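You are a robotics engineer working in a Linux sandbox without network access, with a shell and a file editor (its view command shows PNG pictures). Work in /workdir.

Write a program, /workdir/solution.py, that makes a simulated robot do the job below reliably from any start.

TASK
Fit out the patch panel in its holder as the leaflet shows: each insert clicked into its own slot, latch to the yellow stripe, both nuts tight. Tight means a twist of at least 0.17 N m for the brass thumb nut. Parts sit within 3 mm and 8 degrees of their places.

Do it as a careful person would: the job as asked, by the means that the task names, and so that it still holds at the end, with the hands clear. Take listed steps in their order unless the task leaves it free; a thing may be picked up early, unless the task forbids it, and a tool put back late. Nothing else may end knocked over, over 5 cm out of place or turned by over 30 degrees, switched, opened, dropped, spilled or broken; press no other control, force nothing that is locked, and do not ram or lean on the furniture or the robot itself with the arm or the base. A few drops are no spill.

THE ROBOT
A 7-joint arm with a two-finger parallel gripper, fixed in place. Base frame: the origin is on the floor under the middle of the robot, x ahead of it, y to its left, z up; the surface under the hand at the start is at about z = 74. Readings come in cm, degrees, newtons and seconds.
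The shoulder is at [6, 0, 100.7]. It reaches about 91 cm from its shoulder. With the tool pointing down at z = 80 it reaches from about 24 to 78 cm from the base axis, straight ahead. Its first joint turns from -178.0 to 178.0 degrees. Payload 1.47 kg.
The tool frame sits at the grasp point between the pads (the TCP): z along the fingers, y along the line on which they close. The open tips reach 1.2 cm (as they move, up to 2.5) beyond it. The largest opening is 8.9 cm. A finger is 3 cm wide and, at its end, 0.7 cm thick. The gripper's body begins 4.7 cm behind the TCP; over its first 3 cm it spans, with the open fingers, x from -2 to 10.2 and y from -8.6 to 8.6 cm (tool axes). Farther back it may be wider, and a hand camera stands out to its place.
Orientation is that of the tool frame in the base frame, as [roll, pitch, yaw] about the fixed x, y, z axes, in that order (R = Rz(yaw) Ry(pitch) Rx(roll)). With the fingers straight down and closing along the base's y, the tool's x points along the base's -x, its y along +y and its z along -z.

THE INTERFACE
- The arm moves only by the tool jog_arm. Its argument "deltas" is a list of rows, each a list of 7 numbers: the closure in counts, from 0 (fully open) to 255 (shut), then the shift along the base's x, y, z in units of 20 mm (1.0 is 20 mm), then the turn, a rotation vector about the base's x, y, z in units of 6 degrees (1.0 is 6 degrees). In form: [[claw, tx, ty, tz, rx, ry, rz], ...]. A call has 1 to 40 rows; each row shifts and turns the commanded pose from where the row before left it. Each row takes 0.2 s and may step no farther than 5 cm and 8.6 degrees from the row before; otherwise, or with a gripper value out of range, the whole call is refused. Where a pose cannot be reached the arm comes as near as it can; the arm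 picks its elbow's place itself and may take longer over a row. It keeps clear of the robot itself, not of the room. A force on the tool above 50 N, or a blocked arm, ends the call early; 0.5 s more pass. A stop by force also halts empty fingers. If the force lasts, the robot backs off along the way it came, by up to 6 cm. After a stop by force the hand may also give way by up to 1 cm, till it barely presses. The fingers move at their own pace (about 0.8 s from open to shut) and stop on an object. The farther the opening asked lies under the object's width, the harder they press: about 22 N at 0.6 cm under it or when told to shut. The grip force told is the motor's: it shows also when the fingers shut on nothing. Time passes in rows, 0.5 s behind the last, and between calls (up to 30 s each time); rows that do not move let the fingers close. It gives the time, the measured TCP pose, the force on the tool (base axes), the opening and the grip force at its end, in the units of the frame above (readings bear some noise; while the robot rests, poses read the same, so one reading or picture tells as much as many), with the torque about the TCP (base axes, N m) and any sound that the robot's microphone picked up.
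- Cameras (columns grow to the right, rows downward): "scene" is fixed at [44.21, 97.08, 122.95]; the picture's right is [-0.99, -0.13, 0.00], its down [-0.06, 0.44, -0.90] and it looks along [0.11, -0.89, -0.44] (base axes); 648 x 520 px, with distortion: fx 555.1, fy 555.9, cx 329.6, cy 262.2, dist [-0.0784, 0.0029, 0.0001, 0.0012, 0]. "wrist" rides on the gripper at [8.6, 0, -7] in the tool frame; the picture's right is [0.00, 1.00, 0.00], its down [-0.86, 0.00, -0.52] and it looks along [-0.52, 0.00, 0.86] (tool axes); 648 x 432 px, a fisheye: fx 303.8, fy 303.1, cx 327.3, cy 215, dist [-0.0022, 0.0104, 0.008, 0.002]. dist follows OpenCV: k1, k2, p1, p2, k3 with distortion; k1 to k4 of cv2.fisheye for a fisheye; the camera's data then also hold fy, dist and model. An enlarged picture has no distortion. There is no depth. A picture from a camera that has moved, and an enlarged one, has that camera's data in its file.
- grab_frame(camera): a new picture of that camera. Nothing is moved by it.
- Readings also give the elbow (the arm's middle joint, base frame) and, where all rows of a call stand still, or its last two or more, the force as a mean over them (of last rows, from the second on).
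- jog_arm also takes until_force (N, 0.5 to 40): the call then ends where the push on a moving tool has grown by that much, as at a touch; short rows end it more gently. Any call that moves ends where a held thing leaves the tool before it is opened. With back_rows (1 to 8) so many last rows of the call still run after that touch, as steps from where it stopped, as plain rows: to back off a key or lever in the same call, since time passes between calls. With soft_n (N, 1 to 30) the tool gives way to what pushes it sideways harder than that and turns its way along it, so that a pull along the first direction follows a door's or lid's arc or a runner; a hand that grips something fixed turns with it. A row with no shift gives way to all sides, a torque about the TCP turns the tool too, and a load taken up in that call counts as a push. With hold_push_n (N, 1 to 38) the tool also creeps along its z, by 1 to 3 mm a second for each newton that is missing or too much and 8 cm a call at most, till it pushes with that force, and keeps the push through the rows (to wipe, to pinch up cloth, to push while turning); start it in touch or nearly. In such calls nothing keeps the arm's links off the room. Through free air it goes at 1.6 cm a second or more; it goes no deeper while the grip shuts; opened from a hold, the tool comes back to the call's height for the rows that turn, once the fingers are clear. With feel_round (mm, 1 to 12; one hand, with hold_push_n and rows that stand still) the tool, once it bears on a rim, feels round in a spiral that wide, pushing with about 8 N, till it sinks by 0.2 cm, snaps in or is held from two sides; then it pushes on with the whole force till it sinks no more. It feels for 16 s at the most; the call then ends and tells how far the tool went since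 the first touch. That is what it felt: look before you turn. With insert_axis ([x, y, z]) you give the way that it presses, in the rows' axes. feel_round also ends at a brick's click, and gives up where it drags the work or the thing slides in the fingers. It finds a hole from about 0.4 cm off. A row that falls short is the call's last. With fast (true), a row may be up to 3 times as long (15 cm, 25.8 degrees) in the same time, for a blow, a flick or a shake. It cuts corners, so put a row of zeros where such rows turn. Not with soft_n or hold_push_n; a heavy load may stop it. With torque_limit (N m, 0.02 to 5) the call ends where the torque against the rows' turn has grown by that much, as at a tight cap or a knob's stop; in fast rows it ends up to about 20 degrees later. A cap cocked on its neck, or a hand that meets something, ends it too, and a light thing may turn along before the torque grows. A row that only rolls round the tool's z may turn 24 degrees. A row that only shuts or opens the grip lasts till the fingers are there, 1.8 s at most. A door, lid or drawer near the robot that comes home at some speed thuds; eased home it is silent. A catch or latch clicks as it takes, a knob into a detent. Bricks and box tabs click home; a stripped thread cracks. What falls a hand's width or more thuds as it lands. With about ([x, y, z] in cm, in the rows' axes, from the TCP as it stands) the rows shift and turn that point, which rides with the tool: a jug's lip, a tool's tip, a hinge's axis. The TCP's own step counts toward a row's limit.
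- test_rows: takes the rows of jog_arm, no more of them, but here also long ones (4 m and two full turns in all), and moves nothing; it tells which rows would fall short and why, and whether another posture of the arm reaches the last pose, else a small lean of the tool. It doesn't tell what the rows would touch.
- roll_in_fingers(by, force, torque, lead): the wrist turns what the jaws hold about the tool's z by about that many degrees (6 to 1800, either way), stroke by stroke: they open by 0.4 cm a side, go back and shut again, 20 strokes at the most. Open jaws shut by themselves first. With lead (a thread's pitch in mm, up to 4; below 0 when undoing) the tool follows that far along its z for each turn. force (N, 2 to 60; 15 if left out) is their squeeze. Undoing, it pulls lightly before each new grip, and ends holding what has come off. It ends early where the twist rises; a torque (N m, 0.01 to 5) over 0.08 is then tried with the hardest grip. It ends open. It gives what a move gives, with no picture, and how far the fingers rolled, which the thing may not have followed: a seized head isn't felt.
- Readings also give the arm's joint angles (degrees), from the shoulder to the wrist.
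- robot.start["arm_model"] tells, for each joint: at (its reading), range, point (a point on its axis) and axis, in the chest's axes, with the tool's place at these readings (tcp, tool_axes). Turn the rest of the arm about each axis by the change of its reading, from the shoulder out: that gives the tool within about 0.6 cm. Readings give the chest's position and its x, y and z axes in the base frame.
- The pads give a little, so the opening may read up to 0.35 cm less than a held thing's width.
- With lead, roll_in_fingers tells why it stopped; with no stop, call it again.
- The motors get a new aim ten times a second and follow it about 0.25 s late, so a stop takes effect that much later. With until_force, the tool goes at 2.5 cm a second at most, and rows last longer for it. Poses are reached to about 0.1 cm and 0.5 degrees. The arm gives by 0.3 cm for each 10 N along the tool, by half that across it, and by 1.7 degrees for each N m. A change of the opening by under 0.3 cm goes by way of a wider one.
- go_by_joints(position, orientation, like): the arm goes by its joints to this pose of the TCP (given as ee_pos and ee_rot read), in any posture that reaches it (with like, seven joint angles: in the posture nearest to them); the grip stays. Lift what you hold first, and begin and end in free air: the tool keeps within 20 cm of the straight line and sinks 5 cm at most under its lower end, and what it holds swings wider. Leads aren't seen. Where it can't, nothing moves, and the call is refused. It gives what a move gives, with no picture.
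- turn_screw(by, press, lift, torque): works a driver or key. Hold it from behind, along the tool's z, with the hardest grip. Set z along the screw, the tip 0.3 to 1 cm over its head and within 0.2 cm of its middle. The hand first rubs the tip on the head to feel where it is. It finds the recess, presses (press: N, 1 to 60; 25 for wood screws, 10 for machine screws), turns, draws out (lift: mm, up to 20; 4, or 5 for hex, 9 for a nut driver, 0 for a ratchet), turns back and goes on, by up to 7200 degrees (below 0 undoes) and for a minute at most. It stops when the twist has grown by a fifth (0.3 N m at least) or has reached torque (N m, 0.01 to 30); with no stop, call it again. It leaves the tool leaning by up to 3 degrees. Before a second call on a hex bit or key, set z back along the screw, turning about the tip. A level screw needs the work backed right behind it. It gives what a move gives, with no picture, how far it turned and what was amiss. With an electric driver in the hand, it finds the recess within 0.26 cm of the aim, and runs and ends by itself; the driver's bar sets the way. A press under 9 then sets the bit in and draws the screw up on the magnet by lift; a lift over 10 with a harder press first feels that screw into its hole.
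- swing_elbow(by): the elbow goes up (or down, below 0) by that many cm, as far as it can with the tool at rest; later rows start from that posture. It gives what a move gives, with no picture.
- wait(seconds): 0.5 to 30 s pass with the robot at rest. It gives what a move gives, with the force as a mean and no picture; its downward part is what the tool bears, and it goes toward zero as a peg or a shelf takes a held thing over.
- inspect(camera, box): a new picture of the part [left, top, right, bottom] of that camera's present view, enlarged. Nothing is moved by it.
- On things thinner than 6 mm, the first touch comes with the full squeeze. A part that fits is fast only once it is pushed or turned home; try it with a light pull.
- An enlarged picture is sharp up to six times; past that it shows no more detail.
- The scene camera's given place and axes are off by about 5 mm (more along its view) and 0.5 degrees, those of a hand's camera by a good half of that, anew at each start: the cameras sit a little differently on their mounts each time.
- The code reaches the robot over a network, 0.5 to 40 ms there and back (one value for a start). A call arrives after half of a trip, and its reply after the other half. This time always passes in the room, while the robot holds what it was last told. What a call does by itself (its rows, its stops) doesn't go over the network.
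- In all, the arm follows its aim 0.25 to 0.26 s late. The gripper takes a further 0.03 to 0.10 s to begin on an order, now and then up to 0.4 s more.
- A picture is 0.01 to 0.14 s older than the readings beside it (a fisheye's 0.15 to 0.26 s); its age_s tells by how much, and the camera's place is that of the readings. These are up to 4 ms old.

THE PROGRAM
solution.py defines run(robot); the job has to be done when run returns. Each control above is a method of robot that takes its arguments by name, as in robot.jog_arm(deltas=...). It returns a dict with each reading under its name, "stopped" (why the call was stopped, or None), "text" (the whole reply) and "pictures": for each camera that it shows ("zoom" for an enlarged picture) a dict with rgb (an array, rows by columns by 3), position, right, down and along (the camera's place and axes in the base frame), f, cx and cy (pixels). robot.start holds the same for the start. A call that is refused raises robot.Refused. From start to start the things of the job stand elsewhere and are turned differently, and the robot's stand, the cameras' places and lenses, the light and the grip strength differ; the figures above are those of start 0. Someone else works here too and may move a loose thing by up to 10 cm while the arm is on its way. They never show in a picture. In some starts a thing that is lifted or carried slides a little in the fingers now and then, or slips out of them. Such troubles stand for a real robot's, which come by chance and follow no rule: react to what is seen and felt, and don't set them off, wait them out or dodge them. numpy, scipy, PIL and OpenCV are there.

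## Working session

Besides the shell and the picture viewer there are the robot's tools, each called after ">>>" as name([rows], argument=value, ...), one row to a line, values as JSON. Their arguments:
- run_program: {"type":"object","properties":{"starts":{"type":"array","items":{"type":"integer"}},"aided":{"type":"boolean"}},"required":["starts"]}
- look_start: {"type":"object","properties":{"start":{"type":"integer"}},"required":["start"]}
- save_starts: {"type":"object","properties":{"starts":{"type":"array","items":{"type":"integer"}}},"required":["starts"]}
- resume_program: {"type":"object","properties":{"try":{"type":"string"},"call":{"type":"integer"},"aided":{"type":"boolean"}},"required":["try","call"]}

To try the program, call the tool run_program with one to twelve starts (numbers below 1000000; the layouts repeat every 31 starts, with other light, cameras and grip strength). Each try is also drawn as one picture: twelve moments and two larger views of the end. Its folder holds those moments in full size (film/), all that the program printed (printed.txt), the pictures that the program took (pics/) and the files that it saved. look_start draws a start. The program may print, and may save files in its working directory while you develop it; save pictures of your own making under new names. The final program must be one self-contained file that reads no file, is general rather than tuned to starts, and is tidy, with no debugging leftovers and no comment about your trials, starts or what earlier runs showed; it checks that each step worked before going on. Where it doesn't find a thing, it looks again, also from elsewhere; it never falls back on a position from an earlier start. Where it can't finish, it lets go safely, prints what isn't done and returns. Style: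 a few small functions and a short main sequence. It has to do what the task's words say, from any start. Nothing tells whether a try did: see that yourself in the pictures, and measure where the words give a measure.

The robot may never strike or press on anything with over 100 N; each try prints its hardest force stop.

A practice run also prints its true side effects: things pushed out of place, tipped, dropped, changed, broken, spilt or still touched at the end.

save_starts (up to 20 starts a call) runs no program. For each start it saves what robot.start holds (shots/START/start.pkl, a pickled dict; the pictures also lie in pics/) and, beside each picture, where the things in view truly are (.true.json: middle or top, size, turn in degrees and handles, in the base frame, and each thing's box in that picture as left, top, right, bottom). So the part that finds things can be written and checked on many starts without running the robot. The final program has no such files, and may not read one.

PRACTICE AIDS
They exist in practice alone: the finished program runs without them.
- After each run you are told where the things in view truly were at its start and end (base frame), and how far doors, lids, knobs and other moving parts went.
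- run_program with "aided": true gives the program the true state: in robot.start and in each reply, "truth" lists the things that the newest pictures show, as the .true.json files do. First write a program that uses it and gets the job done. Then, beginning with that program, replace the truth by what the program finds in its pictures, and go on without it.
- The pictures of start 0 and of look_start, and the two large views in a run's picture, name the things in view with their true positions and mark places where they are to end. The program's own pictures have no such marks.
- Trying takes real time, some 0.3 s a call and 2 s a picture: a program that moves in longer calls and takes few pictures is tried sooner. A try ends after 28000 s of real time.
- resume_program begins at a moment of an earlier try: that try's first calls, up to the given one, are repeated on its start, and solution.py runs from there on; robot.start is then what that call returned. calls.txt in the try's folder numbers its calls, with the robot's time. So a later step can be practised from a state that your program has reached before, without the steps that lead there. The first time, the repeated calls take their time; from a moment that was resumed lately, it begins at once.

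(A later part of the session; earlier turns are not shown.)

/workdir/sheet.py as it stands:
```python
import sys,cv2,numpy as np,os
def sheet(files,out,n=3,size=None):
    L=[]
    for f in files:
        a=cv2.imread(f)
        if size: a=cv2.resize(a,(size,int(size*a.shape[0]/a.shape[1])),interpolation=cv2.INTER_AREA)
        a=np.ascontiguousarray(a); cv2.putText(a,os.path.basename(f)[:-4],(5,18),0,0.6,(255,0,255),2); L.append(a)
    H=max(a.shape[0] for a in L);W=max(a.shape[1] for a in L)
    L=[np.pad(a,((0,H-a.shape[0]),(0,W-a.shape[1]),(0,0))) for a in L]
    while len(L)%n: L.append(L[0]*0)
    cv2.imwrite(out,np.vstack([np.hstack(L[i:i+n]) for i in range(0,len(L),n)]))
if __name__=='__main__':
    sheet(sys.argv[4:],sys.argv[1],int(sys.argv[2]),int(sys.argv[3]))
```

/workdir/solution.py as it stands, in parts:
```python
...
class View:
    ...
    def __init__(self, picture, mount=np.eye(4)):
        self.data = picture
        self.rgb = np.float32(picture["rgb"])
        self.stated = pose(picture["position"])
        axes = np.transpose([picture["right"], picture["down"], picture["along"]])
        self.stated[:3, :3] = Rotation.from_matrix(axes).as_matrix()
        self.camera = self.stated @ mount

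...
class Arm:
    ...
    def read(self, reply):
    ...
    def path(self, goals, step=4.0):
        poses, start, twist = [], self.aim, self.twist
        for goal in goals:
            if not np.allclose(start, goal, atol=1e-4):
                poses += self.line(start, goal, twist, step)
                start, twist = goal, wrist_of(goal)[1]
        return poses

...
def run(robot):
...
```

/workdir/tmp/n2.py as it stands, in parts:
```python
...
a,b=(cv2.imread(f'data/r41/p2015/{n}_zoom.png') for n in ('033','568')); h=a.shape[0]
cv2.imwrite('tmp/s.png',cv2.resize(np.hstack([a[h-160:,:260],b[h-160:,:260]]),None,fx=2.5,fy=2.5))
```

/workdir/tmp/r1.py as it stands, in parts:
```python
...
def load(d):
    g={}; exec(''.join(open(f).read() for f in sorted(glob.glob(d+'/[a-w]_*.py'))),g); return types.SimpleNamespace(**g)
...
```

>>> run_program(starts=[2056,2057,2058,2059,2060,2061,2062,2063])

```text
start 2056: the program ran to its end; ended at 632 s after 416 calls; force stops 0; side effects: none; picture: runs/046_start2056/film.png
truly, at the start (base frame, cm): cable bar middle [53.7, 8.3, 74.5], turned -86.0 degrees; long spacer middle [40.1, 14.9, 75.8], turned 1.0 degrees; long spacer middle [58.0, 0.6, 75.8], turned -17.0 degrees; blue keystone jack middle [66.8, -21.9, 75.6], turned -58.0 degrees; yellow keystone jack middle [69.7, 22.2, 75.6], turned 14.0 degrees; blank insert middle [71.3, -23.0, 75.2], turned 118.0 degrees; red keystone jack middle [37.0, 10.7, 75.6], turned 14.0 degrees; green keystone jack middle [44.9, 1.0, 75.6], turned -36.0 degrees; white keystone jack middle [60.2, -6.5, 75.6], turned 102.0 degrees; blank insert middle [49.3, 17.3, 75.2], turned 107.0 degrees; orange keystone jack middle [57.5, 34.9, 75.6], turned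 136.0 degrees; brass thumb nut middle [44.4, 6.3, 74.7], turned 38.0 degrees; brass thumb nut middle [63.0, -15.7, 74.7], turned 59.0 degrees; patch panel middle [62.5, 11.0, 78.6], turned -90.0 degrees
truly, at the end (base frame, cm): cable bar middle [62.4, 11.0, 80.3], turned -90.0 degrees; long spacer middle [62.6, 22.3, 78.0], turned -24.0 degrees; long spacer middle [62.5, -0.3, 78.0], turned 87.0 degrees; blue keystone jack middle [62.6, 19.7, 77.0], turned -90.0 degrees; yellow keystone jack middle [62.6, 17.2, 77.0], turned -90.0 degrees; blank insert middle [62.6, 4.7, 76.6], turned -90.0 degrees; red keystone jack middle [62.6, 12.2, 77.0], turned -90.0 degrees; green keystone jack middle [62.6, 9.7, 77.0], turned -90.0 degrees; white keystone jack middle [62.6, 7.2, 77.0], turned -90.0 degrees; blank insert middle [62.6, 14.7, 76.6], turned -90.0 degrees; orange keystone jack middle [62.6, 2.2, 77.0], turned -90.0 degrees; brass thumb nut middle [62.5, -0.3, 81.5], turned 30.0 degrees; brass thumb nut middle [62.5, 22.3, 81.5], turned 69.0 degrees; patch panel middle [62.5, 11.0, 78.6], turned -90.0 degrees; patch panel leaflet middle [85.9, 0.6, 87.3], turned -87.0 degrees; first orange patch plug latch middle [65.5, -27.7, 75.0], turned to -0.0 degrees (shut 0.0, open 8.0)
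truly, parts that move: first orange patch plug latch turns from 0 (shut) to 8 (open) degrees: -0 at the start, -0 to -0 on the way, -0 at the end; second orange patch plug latch turns from 0 (shut) to 8 (open) degrees: -0 at the start, -0 to -0 on the way, -0 at the end

start 2057: the program ran to its end; ended at 679 s after 401 calls; force stops 0; side effects: none; picture: runs/046_start2057/film.png
truly, at the start (base frame, cm): cable bar middle [58.4, -3.5, 74.5], turned -20.0 degrees; long spacer middle [60.6, 28.7, 75.8], turned 154.0 degrees; long spacer middle [62.4, 9.4, 75.8], turned 177.0 degrees; blue keystone jack middle [58.2, 19.9, 75.6], turned 39.0 degrees; yellow keystone jack middle [47.1, 17.5, 75.6], turned -102.0 degrees; blank insert middle [71.0, -12.7, 75.2], turned 111.0 degrees; red keystone jack middle [57.4, 41.4, 75.6], turned 101.0 degrees; green keystone jack middle [76.8, 14.6, 75.6], turned -177.0 degrees; white keystone jack middle [73.1, -1.6, 75.6], turned -29.0 degrees; blank insert middle [55.0, 47.0, 75.2], turned -168.0 degrees; orange keystone jack middle [59.3, 34.5, 75.6], turned 146.0 degrees; brass thumb nut middle [67.9, 42.5, 74.7], turned -22.0 degrees; brass thumb nut middle [72.9, 6.2, 74.7], turned -18.0 degrees
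truly, at the end (base frame, cm): cable bar middle [67.5, 21.1, 80.3], turned -90.0 degrees; long spacer middle [67.5, 32.4, 78.0], turned 123.0 degrees; long spacer middle [67.5, 9.8, 78.0], turned 92.0 degrees; blue keystone jack middle [67.6, 29.8, 77.0], turned -91.0 degrees; yellow keystone jack middle [67.6, 27.3, 77.0], turned -90.0 degrees; blank insert middle [67.6, 24.8, 76.6], turned -90.0 degrees; red keystone jack middle [67.6, 22.3, 77.0], turned -90.0 degrees; green keystone jack middle [67.6, 19.8, 77.0], turned -90.0 degrees; white keystone jack middle [67.6, 17.3, 77.0], turned -90.0 degrees; blank insert middle [67.6, 14.8, 76.6], turned -90.0 degrees; orange keystone jack middle [67.6, 12.3, 77.0], turned -90.0 degrees; brass thumb nut middle [67.5, 9.7, 81.5], turned -101.0 degrees; brass thumb nut middle [67.5, 32.3, 81.5], turned 70.0 degrees; patch panel middle [67.5, 21.0, 78.6], turned -90.0 degrees; patch panel leaflet middle [92.6, 21.7, 87.3], turned -93.0 degrees; first orange patch plug latch middle [70.5, -17.7, 75.0], turned to -0.0 degrees (shut 0.0, open 8.0)
truly, parts that move: first orange patch plug latch turns from 0 (shut) to 8 (open) degrees: -0 at the start, -0 to -0 on the way, -0 at the end; second orange patch plug latch turns from 0 (shut) to 8 (open) degrees: -0 at the start, -0 to -0 on the way, -0 at the end

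start 2058: the program ran to its end; ended at 665 s after 411 calls; force stops 0; side effects: none; picture: runs/046_start2058/film.png
truly, at the start (base frame, cm): cable bar middle [44.6, 5.8, 74.5], turned 79.0 degrees; long spacer middle [43.3, 26.5, 75.8], turned -158.0 degrees; long spacer middle [58.7, 37.0, 75.8], turned 110.0 degrees; blue keystone jack middle [58.9, 14.4, 75.6], turned -135.0 degrees; yellow keystone jack middle [77.0, 36.0, 75.6], turned -134.0 degrees; blank insert middle [75.3, 7.8, 75.2], turned -56.0 degrees; red keystone jack middle [72.1, 43.0, 75.6], turned 125.0 degrees; green keystone jack middle [71.2, -1.0, 75.6], turned 38.0 degrees; white keystone jack middle [56.1, 25.2, 75.6], turned 174.0 degrees; blank insert middle [45.6, 36.4, 75.2], turned 141.0 degrees; orange keystone jack middle [74.1, 23.7, 75.6], turned -77.0 degrees; brass thumb nut middle [57.6, 29.9, 74.7], turned -135.0 degrees; brass thumb nut middle [52.0, 19.6, 74.7], turned 52.0 degrees; patch panel middle [67.5, 21.0, 78.6], turned -90.0 degrees
truly, at the end (base frame, cm): cable bar middle [67.5, 21.1, 80.3], turned 90.0 degrees; long spacer middle [67.5, 32.4, 78.0], turned 175.0 degrees; long spacer middle [67.5, 9.8, 78.0], turned 105.0 degrees; blue keystone jack middle [67.6, 29.8, 77.0], turned -90.0 degrees; yellow keystone jack middle [67.6, 27.3, 77.0], turned -90.0 degrees; blank insert middle [67.6, 24.8, 76.6], turned -90.0 degrees; red keystone jack middle [67.6, 22.3, 77.0], turned -90.0 degrees; green keystone jack middle [67.6, 19.8, 77.0], turned -90.0 degrees; white keystone jack middle [67.6, 17.3, 77.0], turned -90.0 degrees; blank insert middle [67.6, 14.8, 76.6], turned -90.0 degrees; orange keystone jack middle [67.6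, 12.3, 77.0], turned -90.0 degrees; brass thumb nut middle [67.5, 9.8, 81.5], turned 140.0 degrees; brass thumb nut middle [67.5, 32.4, 81.5], turned 33.0 degrees; patch panel middle [67.5, 21.1, 78.6], turned -90.0 degrees; patch panel leaflet middle [90.7, 10.5, 87.3], turned -95.0 degrees; first orange patch plug latch middle [70.5, -17.7, 75.0], turned to -0.0 degrees (shut 0.0, open 8.0)
truly, parts that move: first orange patch plug latch turns from 0 (shut) to 8 (open) degrees: -0 at the start, -0 to -0 on the way, -0 at the end

start 2059: the program ran to its end; ended at 713 s after 439 calls; force stops 0; side effects: none; picture: runs/046_start2059/film.png
truly, at the start (base frame, cm): cable bar middle [48.2, 19.8, 74.5], turned 105.0 degrees; long spacer middle [70.0, 26.4, 75.8], turned 106.0 degrees; long spacer middle [67.7, -1.7, 75.8], turned -61.0 degrees; blue keystone jack middle [53.5, 0.8, 75.6], turned -101.0 degrees; yellow keystone jack middle [58.5, 39.4, 75.6], turned 54.0 degrees; blank insert middle [70.5, 2.5, 75.2], turned -110.0 degrees; red keystone jack middle [41.0, 0.4, 75.6], turned 31.0 degrees; green keystone jack middle [59.0, -8.8, 75.6], turned 56.0 degrees; white keystone jack middle [71.9, 18.6, 75.6], turned -57.0 degrees; blank insert middle [65.2, 39.7, 75.2], turned 63.0 degrees; orange keystone jack middle [78.6, 44.0, 75.6], turned 95.0 degrees; brass thumb nut middle [51.1, 40.3, 74.7], turned -163.0 degrees; brass thumb nut middle [56.3, -3.3, 74.7], turned -93.0 degrees; patch panel middle [62.5, 16.0, 78.6], turned -90.0 degrees
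truly, at the end (base frame, cm): cable bar middle [62.5, 16.0, 80.3], turned 90.0 degrees; long spacer middle [62.5, 4.8, 78.0], turned 77.0 degrees; long spacer middle [62.5, 27.4, 78.0], turned -62.0 degrees; blue keystone jack middle [62.6, 24.8, 77.0], turned -90.0 degrees; yellow keystone jack middle [62.6, 22.3, 77.0], turned -90.0 degrees; blank insert middle [62.6, 19.8, 76.6], turned -90.0 degrees; red keystone jack middle [62.6, 17.3, 77.0], turned -90.0 degrees; green keystone jack middle [62.6, 14.8, 77.0], turned -90.0 degrees; white keystone jack middle [62.5, 12.3, 77.0], turned -91.0 degrees; blank insert middle [62.5, 9.8, 76.6], turned -91.0 degrees; orange keystone jack middle [62.5, 7.3, 77.0], turned -90.0 degrees; brass thumb nut middle [62.5, 27.3, 81.5], turned -28.0 degrees; brass thumb nut middle [62.4, 4.7, 81.5], turned -108.0 degrees; patch panel middle [62.5, 16.0, 78.6], turned -90.0 degrees; patch panel leaflet middle [85.6, 8.3, 87.3], turned -88.0 degrees; first orange patch plug latch middle [65.5, -22.7, 75.0], turned to -0.0 degrees (shut 0.0, open 8.0)
truly, parts that move: first orange patch plug latch turns from 0 (shut) to 8 (open) degrees: -0 at the start, -0 to -0 on the way, -0 at the end

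start 2060: the program ran to its end; ended at 609 s after 383 calls; force stops 0; side effects: none; picture: runs/046_start2060/film.png
truly, at the start (base frame, cm): cable bar middle [42.4, 28.5, 74.5], turned -72.0 degrees; long spacer middle [67.3, 36.2, 75.8], turned -49.0 degrees; long spacer middle [54.5, 12.0, 75.8], turned 39.0 degrees; blue keystone jack middle [49.8, 23.2, 75.6], turned 158.0 degrees; yellow keystone jack middle [56.4, 47.6, 75.6], turned -33.0 degrees; blank insert middle [61.7, -0.7, 75.2], turned 119.0 degrees; red keystone jack middle [54.3, 20.1, 75.6], turned 76.0 degrees; green keystone jack middle [56.2, 6.6, 75.6], turned -30.0 degrees; white keystone jack middle [68.7, 7.4, 75.6], turned -99.0 degrees; blank insert middle [52.8, 35.2, 75.2], turned 4.0 degrees; orange keystone jack middle [54.0, 27.5, 75.6], turned 130.0 degrees; brass thumb nut middle [66.7, 44.0, 74.7], turned -18.0 degrees; brass thumb nut middle [65.7, -7.3, 74.7], turned 141.0 degrees
truly, at the end (base frame, cm): cable bar middle [62.4, 26.0, 80.3], turned -90.0 degrees; long spacer middle [62.4, 14.8, 78.0], turned -145.0 degrees; long spacer middle [62.5, 37.4, 78.0], turned 39.0 degrees; blue keystone jack middle [62.5, 34.8, 77.0], turned -90.0 degrees; yellow keystone jack middle [62.5, 32.3, 77.0], turned -90.0 degrees; blank insert middle [62.5, 19.8, 76.6], turned -90.0 degrees; red keystone jack middle [62.5, 27.3, 77.0], turned -90.0 degrees; green keystone jack middle [62.5, 24.8, 77.0], turned -90.0 degrees; white keystone jack middle [62.5, 22.3, 77.0], turned -90.0 degrees; blank insert middle [62.5, 29.8, 76.6], turned -90.0 degrees; orange keystone jack middle [62.5, 17.3, 77.0], turned -90.0 degrees; brass thumb nut middle [62.4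, 14.8, 81.5], turned -29.0 degrees; brass thumb nut middle [62.4, 37.4, 81.5], turned -33.0 degrees; patch panel middle [62.4, 26.1, 78.6], turned -90.0 degrees; patch panel leaflet middle [85.2, 23.1, 87.3], turned -100.0 degrees; first orange patch plug latch middle [65.5, -12.7, 75.0], turned to -0.0 degrees (shut 0.0, open 8.0)
truly, parts that move: first orange patch plug latch turns from 0 (shut) to 8 (open) degrees: -0 at the start, -0 to -0 on the way, -0 at the end

start 2061: the program ran to its end; ended at 700 s after 425 calls; force stops 0; side effects: none; picture: runs/046_start2061/film.png
truly, at the start (base frame, cm): cable bar middle [53.5, 17.3, 74.5], turned -90.0 degrees; long spacer middle [63.3, 33.5, 75.8], turned -108.0 degrees; long spacer middle [74.0, -13.0, 75.8], turned 57.0 degrees; blue keystone jack middle [45.0, 18.5, 75.6], turned 81.0 degrees; yellow keystone jack middle [48.8, 11.1, 75.6], turned -79.0 degrees; blank insert middle [68.5, -0.2, 75.2], turned -127.0 degrees; red keystone jack middle [55.7, -2.6, 75.6], turned -179.0 degrees; green keystone jack middle [36.6, -3.7, 75.6], turned 135.0 degrees; white keystone jack middle [41.3, 8.7, 75.6], turned -18.0 degrees; blank insert middle [60.4, 44.9, 75.2], turned 55.0 degrees; orange keystone jack middle [57.4, 16.2, 75.6], turned 60.0 degrees; brass thumb nut middle [71.9, 34.7, 74.7], turned -29.0 degrees; brass thumb nut middle [50.8, -16.2, 74.7], turned 140.0 degrees; patch panel middle [62.5, 16.0, 78.6], turned -90.0 degrees
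truly, at the end (base frame, cm): cable bar middle [62.6, 16.1, 80.3], turned -90.0 degrees; long spacer middle [62.6, 27.4, 78.0], turned -134.0 degrees; long spacer middle [62.5, 4.8, 78.0], turned 96.0 degrees; blue keystone jack middle [62.6, 24.8, 77.0], turned -90.0 degrees; yellow keystone jack middle [62.6, 22.3, 77.0], turned -90.0 degrees; blank insert middle [62.6, 19.8, 76.6], turned -90.0 degrees; red keystone jack middle [62.6, 17.3, 77.0], turned -89.0 degrees; green keystone jack middle [62.6, 14.8, 77.0], turned -90.0 degrees; white keystone jack middle [62.6, 12.3, 77.0], turned -90.0 degrees; blank insert middle [62.6, 9.8, 76.6], turned -90.0 degrees; orange keystone jack middle [62.6, 7.3, 77.0], turned -90.0 degrees; brass thumb nut middle [62.5, 4.8, 81.5], turned 14.0 degrees; brass thumb nut middle [62.5, 27.4, 81.5], turned -29.0 degrees; patch panel middle [62.5, 16.1, 78.6], turned -90.0 degrees; patch panel leaflet middle [88.3, 15.6, 87.3], turned -98.0 degrees; first orange patch plug latch middle [65.5, -22.7, 75.0], turned to -0.0 degrees (shut 0.0, open 8.0)
truly, parts that move: first orange patch plug latch turns from 0 (shut) to 8 (open) degrees: -0 at the start, -0 to -0 on the way, -0 at the end

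start 2062: the program ran to its end; ended at 641 s after 400 calls; force stops 0; side effects: none; picture: runs/046_start2062/film.png
truly, at the start (base frame, cm): cable bar middle [45.2, 21.8, 74.5], turned 0.0 degrees; long spacer middle [60.3, 30.0, 75.8], turned 6.0 degrees; long spacer middle [61.4, 2.0, 75.8], turned -76.0 degrees; blue keystone jack middle [68.8, -16.5, 75.6], turned -177.0 degrees; yellow keystone jack middle [61.2, 25.7, 75.6], turned -102.0 degrees; blank insert middle [73.6, -11.0, 75.2], turned -31.0 degrees; red keystone jack middle [65.8, 35.8, 75.6], turned -103.0 degrees; green keystone jack middle [55.1, 14.0, 75.6], turned 59.0 degrees; white keystone jack middle [52.5, 6.3, 75.6], turned 89.0 degrees; blank insert middle [74.5, 21.0, 75.2], turned 98.0 degrees; orange keystone jack middle [53.8, 29.4, 75.6], turned 173.0 degrees; brass thumb nut middle [59.7, 14.7, 74.7], turned 146.0 degrees; brass thumb nut middle [44.5, -7.2, 74.7], turned 1.0 degrees; red t-shirt middle [52.0, 63.0, 77.3]; grey washing basket middle [53.0, 62.4, 76.0], turned -90.0 degrees; patch panel middle [67.5, 11.0, 78.6], turned -90.0 degrees
truly, at the end (base frame, cm): cable bar middle [67.5, 10.9, 80.3], turned -90.0 degrees; long spacer middle [67.5, -0.3, 78.0], turned -57.0 degrees; long spacer middle [67.5, 22.2, 78.0], turned -158.0 degrees; blue keystone jack middle [67.6, 19.7, 77.0], turned -91.0 degrees; yellow keystone jack middle [67.6, 17.2, 77.0], turned -90.0 degrees; blank insert middle [67.6, 14.7, 76.6], turned -90.0 degrees; red keystone jack middle [67.6, 12.2, 77.0], turned -90.0 degrees; green keystone jack middle [67.6, 9.7, 77.0], turned -91.0 degrees; white keystone jack middle [67.6, 7.2, 77.0], turned -90.0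 degrees; blank insert middle [67.5, 4.7, 76.6], turned -90.0 degrees; orange keystone jack middle [67.5, 2.2, 77.0], turned -90.0 degrees; brass thumb nut middle [67.4, -0.4, 81.5], turned 44.0 degrees; brass thumb nut middle [67.5, 22.2, 81.5], turned -179.0 degrees; patch panel middle [67.5, 10.9, 78.6], turned -90.0 degrees; patch panel leaflet middle [88.9, -0.5, 87.3], turned -93.0 degrees; first orange patch plug latch middle [70.5, -27.7, 75.0], turned to -0.0 degrees (shut 0.0, open 8.0)
truly, parts that move: first orange patch plug latch turns from 0 (shut) to 8 (open) degrees: -0 at the start, -0 to -0 on the way, -0 at the end; second orange patch plug latch turns from 0 (shut) to 8 (open) degrees: -0 at the start, -0 to -0 on the way, -0 at the end

start 2063: the program ran to its end; ended at 912 s after 488 calls; force stops 0; side effects: none; picture: runs/046_start2063/film.png
truly, at the start (base frame, cm): cable bar middle [54.3, 31.0, 74.5], turned -90.0 degrees; long spacer middle [44.5, 26.6, 75.8], turned -31.0 degrees; long spacer middle [54.1, 14.3, 75.8], turned 23.0 degrees; blue keystone jack middle [80.8, -4.0, 75.6], turned -39.0 degrees; yellow keystone jack middle [40.3, 14.7, 75.6], turned -177.0 degrees; blank insert middle [47.5, 13.7, 75.2], turned -131.0 degrees; red keystone jack middle [39.5, 27.9, 75.6], turned 9.0 degrees; green keystone jack middle [60.5, 5.6, 75.6], turned 140.0 degrees; white keystone jack middle [73.8, 3.0, 75.6], turned -116.0 degrees; blank insert middle [68.2, 45.5, 75.2], turned -125.0 degrees; orange keystone jack middle [50.7, 53.9, 75.6], turned 26.0 degrees; brass thumb nut middle [47.9, 18.7, 74.7], turned -158.0 degrees; brass thumb nut middle [68.0, 12.1, 74.7], turned -29.0 degrees
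truly, at the end (base frame, cm): cable bar middle [62.6, 26.1, 80.3], turned -90.0 degrees; long spacer middle [62.5, 37.4, 78.0], turned -51.0 degrees; long spacer middle [62.6, 14.8, 78.0], turned 31.0 degrees; blue keystone jack middle [62.6, 34.8, 77.0], turned -90.0 degrees; yellow keystone jack middle [62.6, 32.3, 77.0], turned -90.0 degrees; blank insert middle [62.6, 29.8, 76.6], turned -90.0 degrees; red keystone jack middle [62.6, 27.3, 77.0], turned -90.0 degrees; green keystone jack middle [62.6, 24.8, 77.0], turned -90.0 degrees; white keystone jack middle [62.6, 22.3, 77.0], turned -90.0 degrees; blank insert middle [62.6, 19.8, 76.6], turned -90.0 degrees; orange keystone jack middle [62.6, 17.3, 77.0], turned -90.0 degrees; brass thumb nut middle [62.5, 37.4, 81.5], turned 10.0 degrees; brass thumb nut middle [62.5, 14.8, 81.5], turned 56.0 degrees; patch panel middle [62.5, 26.1, 78.6], turned -90.0 degrees; patch panel leaflet middle [86.3, 28.2, 87.3], turned -93.0 degrees; first orange patch plug latch middle [65.5, -12.7, 75.0], turned to -0.0 degrees (shut 0.0, open 8.0)
truly, parts that move: first orange patch plug latch turns from 0 (shut) to 8 (open) degrees: -0 at the start, -0 to -0 on the way, -0 at the end; second orange patch plug latch turns from 0 (shut) to 8 (open) degrees: -0 at the start, -0 to -0 on the way, -0 at the end
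blank: the fingers are empty
```

```bash
cd /workdir; cmp solution.py runs/046_start2063/solution.py && cmp solution.py runs/044_start2050/solution.py && echo "same file as tried"; python -m pyflakes solution.py; awk 'length>100' solution.py | wc -l; grep -nE "open\(|pickle|truth|sleep|imwrite|imread|TODO" solution.py; grep -n "#" solution.py | grep -v -- "-----" | cut -c1-140; cat runs/04[46]_start*/printed.txt | sort | uniq -c
python - <<'E'
import json,glob,os,numpy as np,subprocess
files=[]
for r in ('044_start2050','046_start2063'):
    fs=sorted(glob.glob(f'runs/{r}/pics/*_zoom.json'),key=lambda f:int(os.path.basename(f).split('_')[0]))
    z=[json.load(open(f))['position'][2] for f in fs]
    hi=[i for i in range(19,len(fs)) if z[i]>101 and z[i-1]<93]
    print(r,[os.path.basename(fs[i])[:3] for i in hi])
    for i in hi[-3:]:
        files+=[f.replace('.json','.png') for f in (fs[i-2:i+4]+[fs[-1]]*6)[:6]]
subprocess.run(['python','sheet.py','tmp/s.png','6','280',*files])
E
```

```text
same file as tried
0
19:# The panel's frame lies in the middle of its top: x from slot 1 to slot 8, y to the stripe.
25:# Each printed digit: its centroid from its slot's middle, and its area.
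31:# The leaflet: each part in its turn, and where it sits on the panel (x, z).
38:# The robot.
247:# Each part stands on its origin; an insert's latch is at +y; the bar's origin is one hole.
626:    blur = 3 / view.scale(panel[:3, 3])  # a digit looks fatter from afar
875:EDGE_TILES = ((0, 32), (-24, 32), (24, 32), (-48, 32), (48, 32))  # counted from the shoulder
1062:# For fitting a part: the fingertips' height on it, and the span of its y between the pads.
1065:# From this tilt a part that is let go still settles upright.
1120:        # Held by its upper edge, a bar on its side can be tipped with the lower one on the table.
1125:    # Between two inserts the fingers only fit in line with the slot.
1247:    height = 0.9 * abs(turn[2, 1])  # a hand that leans sideways needs room for its lower finger
1276:        # The lower finger is drawn out level, so that the bar sinks onto its underside.
1356:# How far above its seat a part is held for the look at the panel, and where it first meets it.
      1 blank: the fingers are empty
      2 spacer: the fingers are empty
044_start2050 ['301', '402']
046_start2063 ['070', '093', '242']
python3.13: No module named pyflakes
```

View /workdir/tmp/s.png

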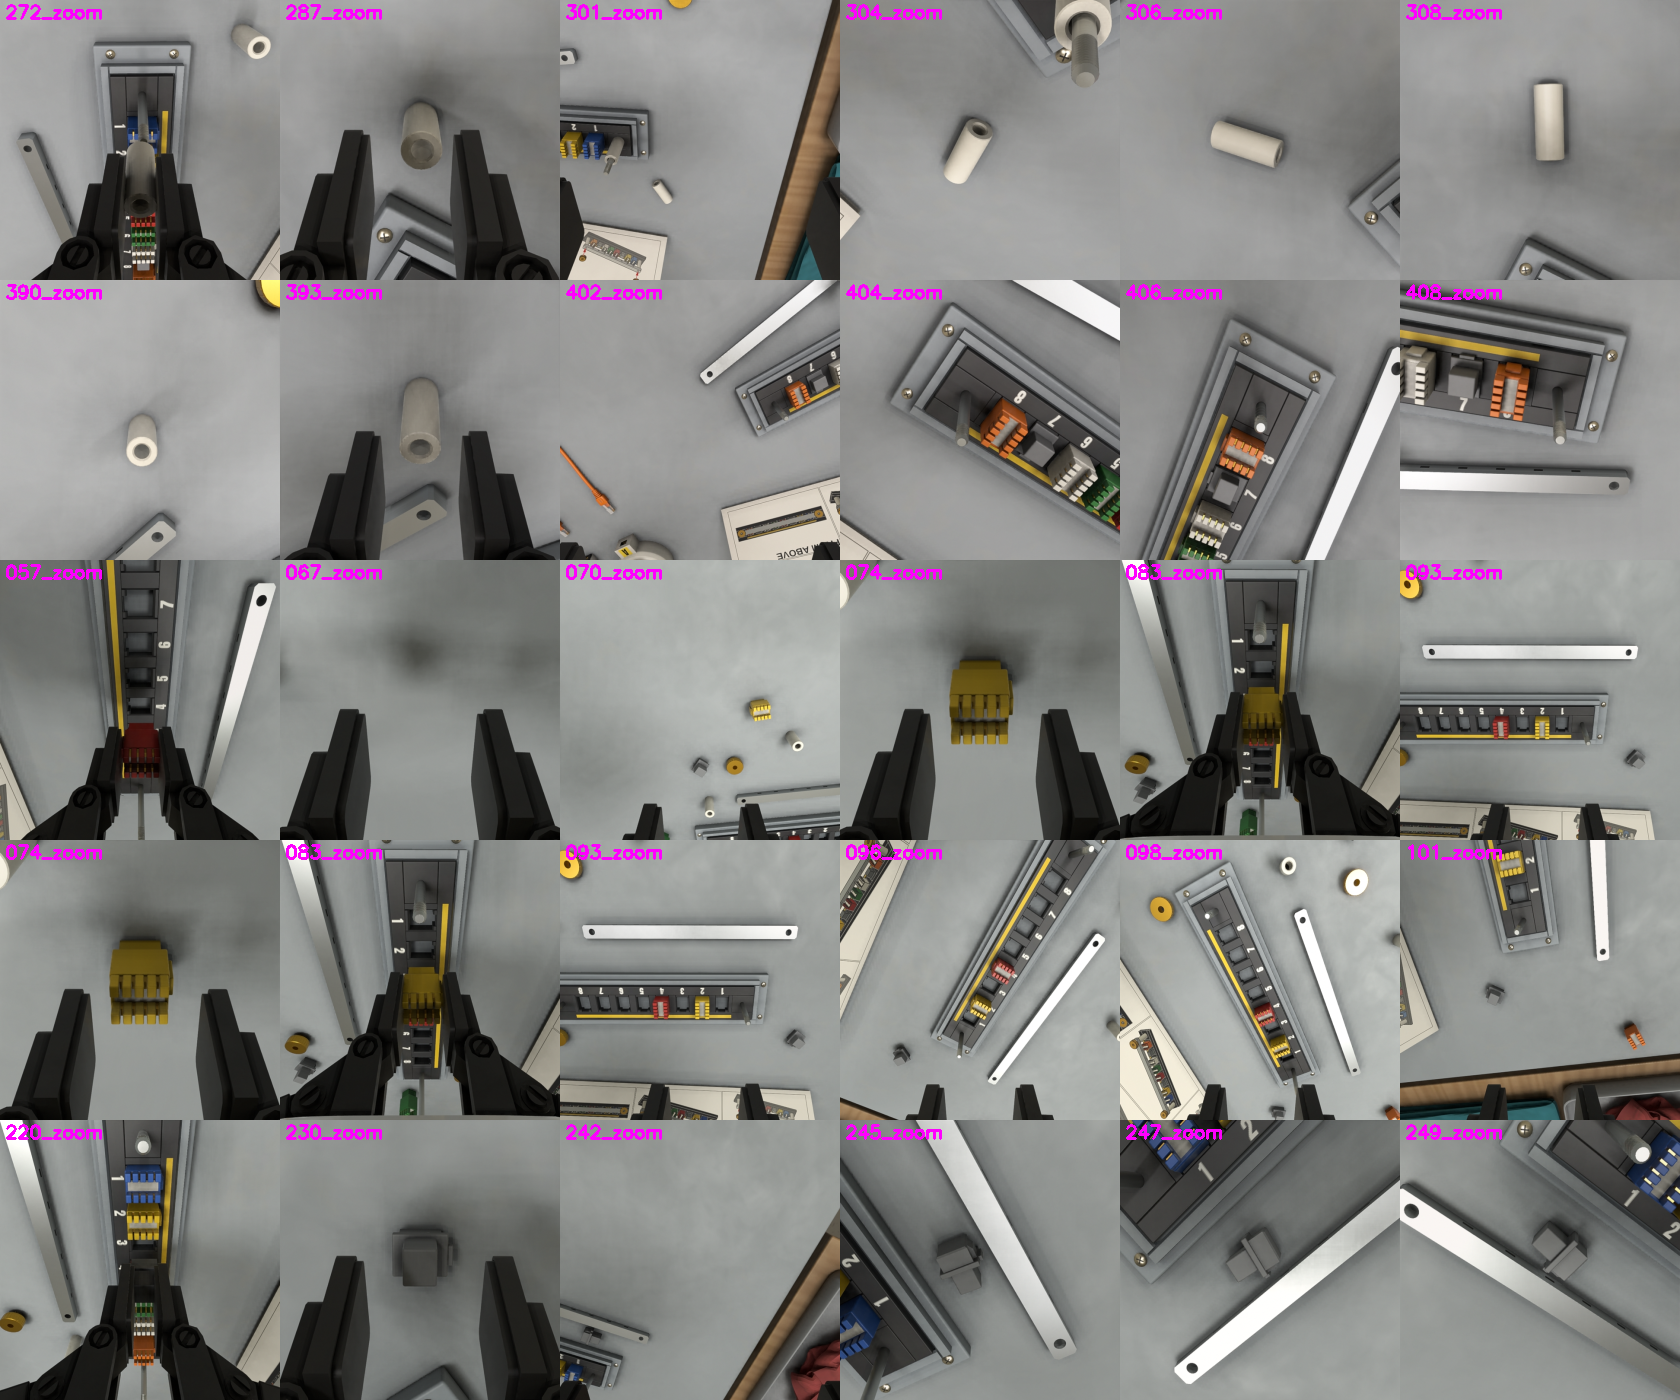

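View /workdir/runs/046_start2063/film.png

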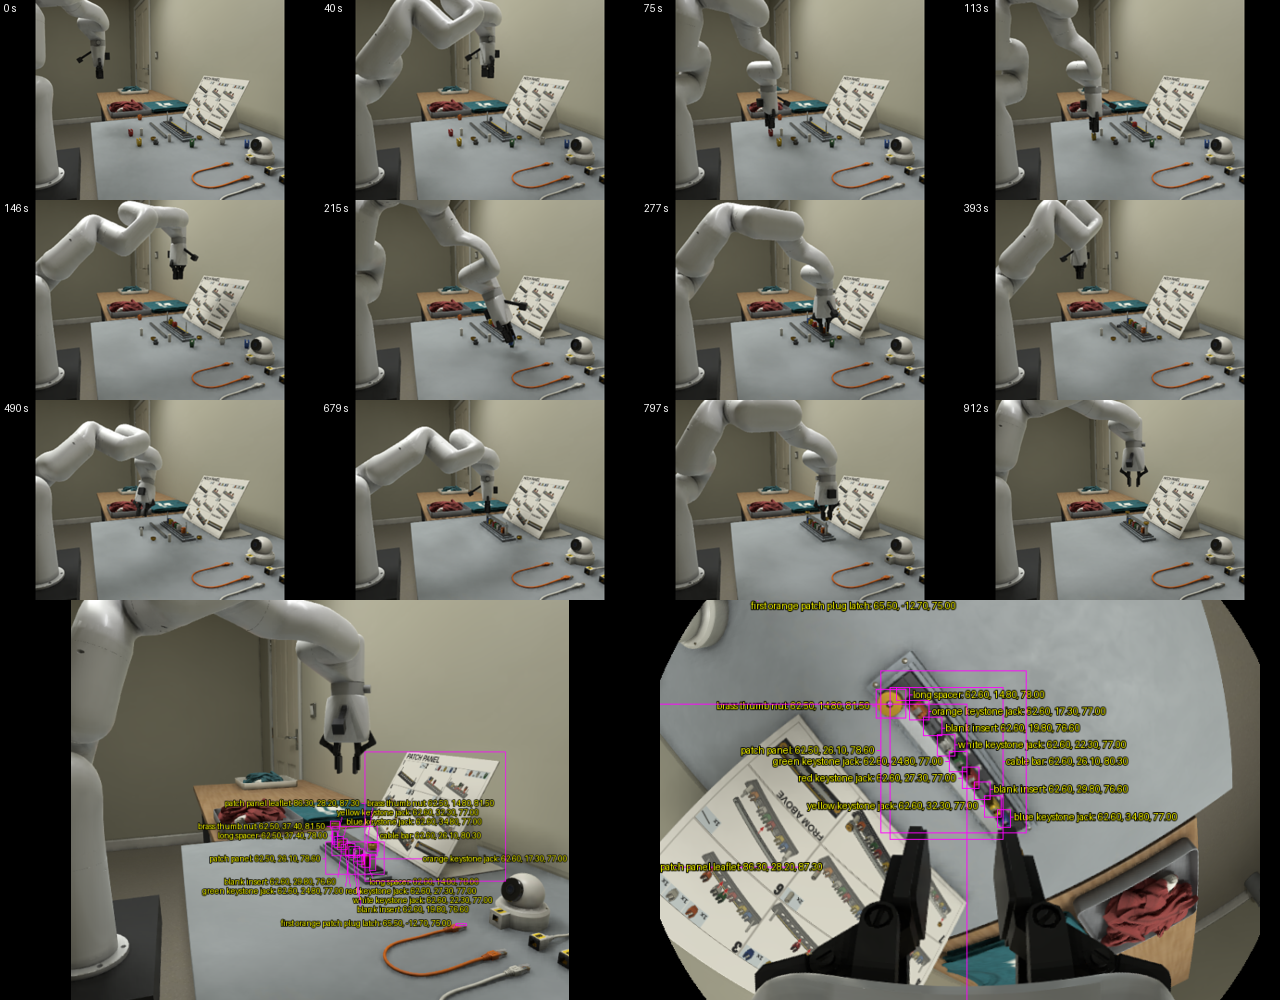

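```bash
cd /workdir; python - <<'E'
import ast,symtable,builtins
src=open('solution.py').read(); t=ast.parse(src)
used={n.id for n in ast.walk(t) if isinstance(n,ast.Name) and isinstance(n.ctx,ast.Load)}|{n.attr for n in ast.walk(t) if isinstance(n,ast.Attribute)}
top=symtable.symtable(src,'s','exec'); defined={s.get_name() for s in top.get_symbols() if s.is_assigned() or s.is_imported()}
print('unused top-level',sorted(defined-used))
print('unused functions',[n.name for n in ast.walk(t) if isinstance(n,ast.FunctionDef) and n.name not in used])
def walk(s):
    yield s
    for c in s.get_children(): yield from walk(c)
print('undefined',{y.get_name() for s in walk(top) for y in s.get_symbols() if y.is_global() and y.is_referenced() and y.get_name() not in defined and not hasattr(builtins,y.get_name())})
E
cmp solution.py tmp/final_044.py && echo final
```

```text
unused top-level ['run']
unused functions ['run']
undefined set()
final
```

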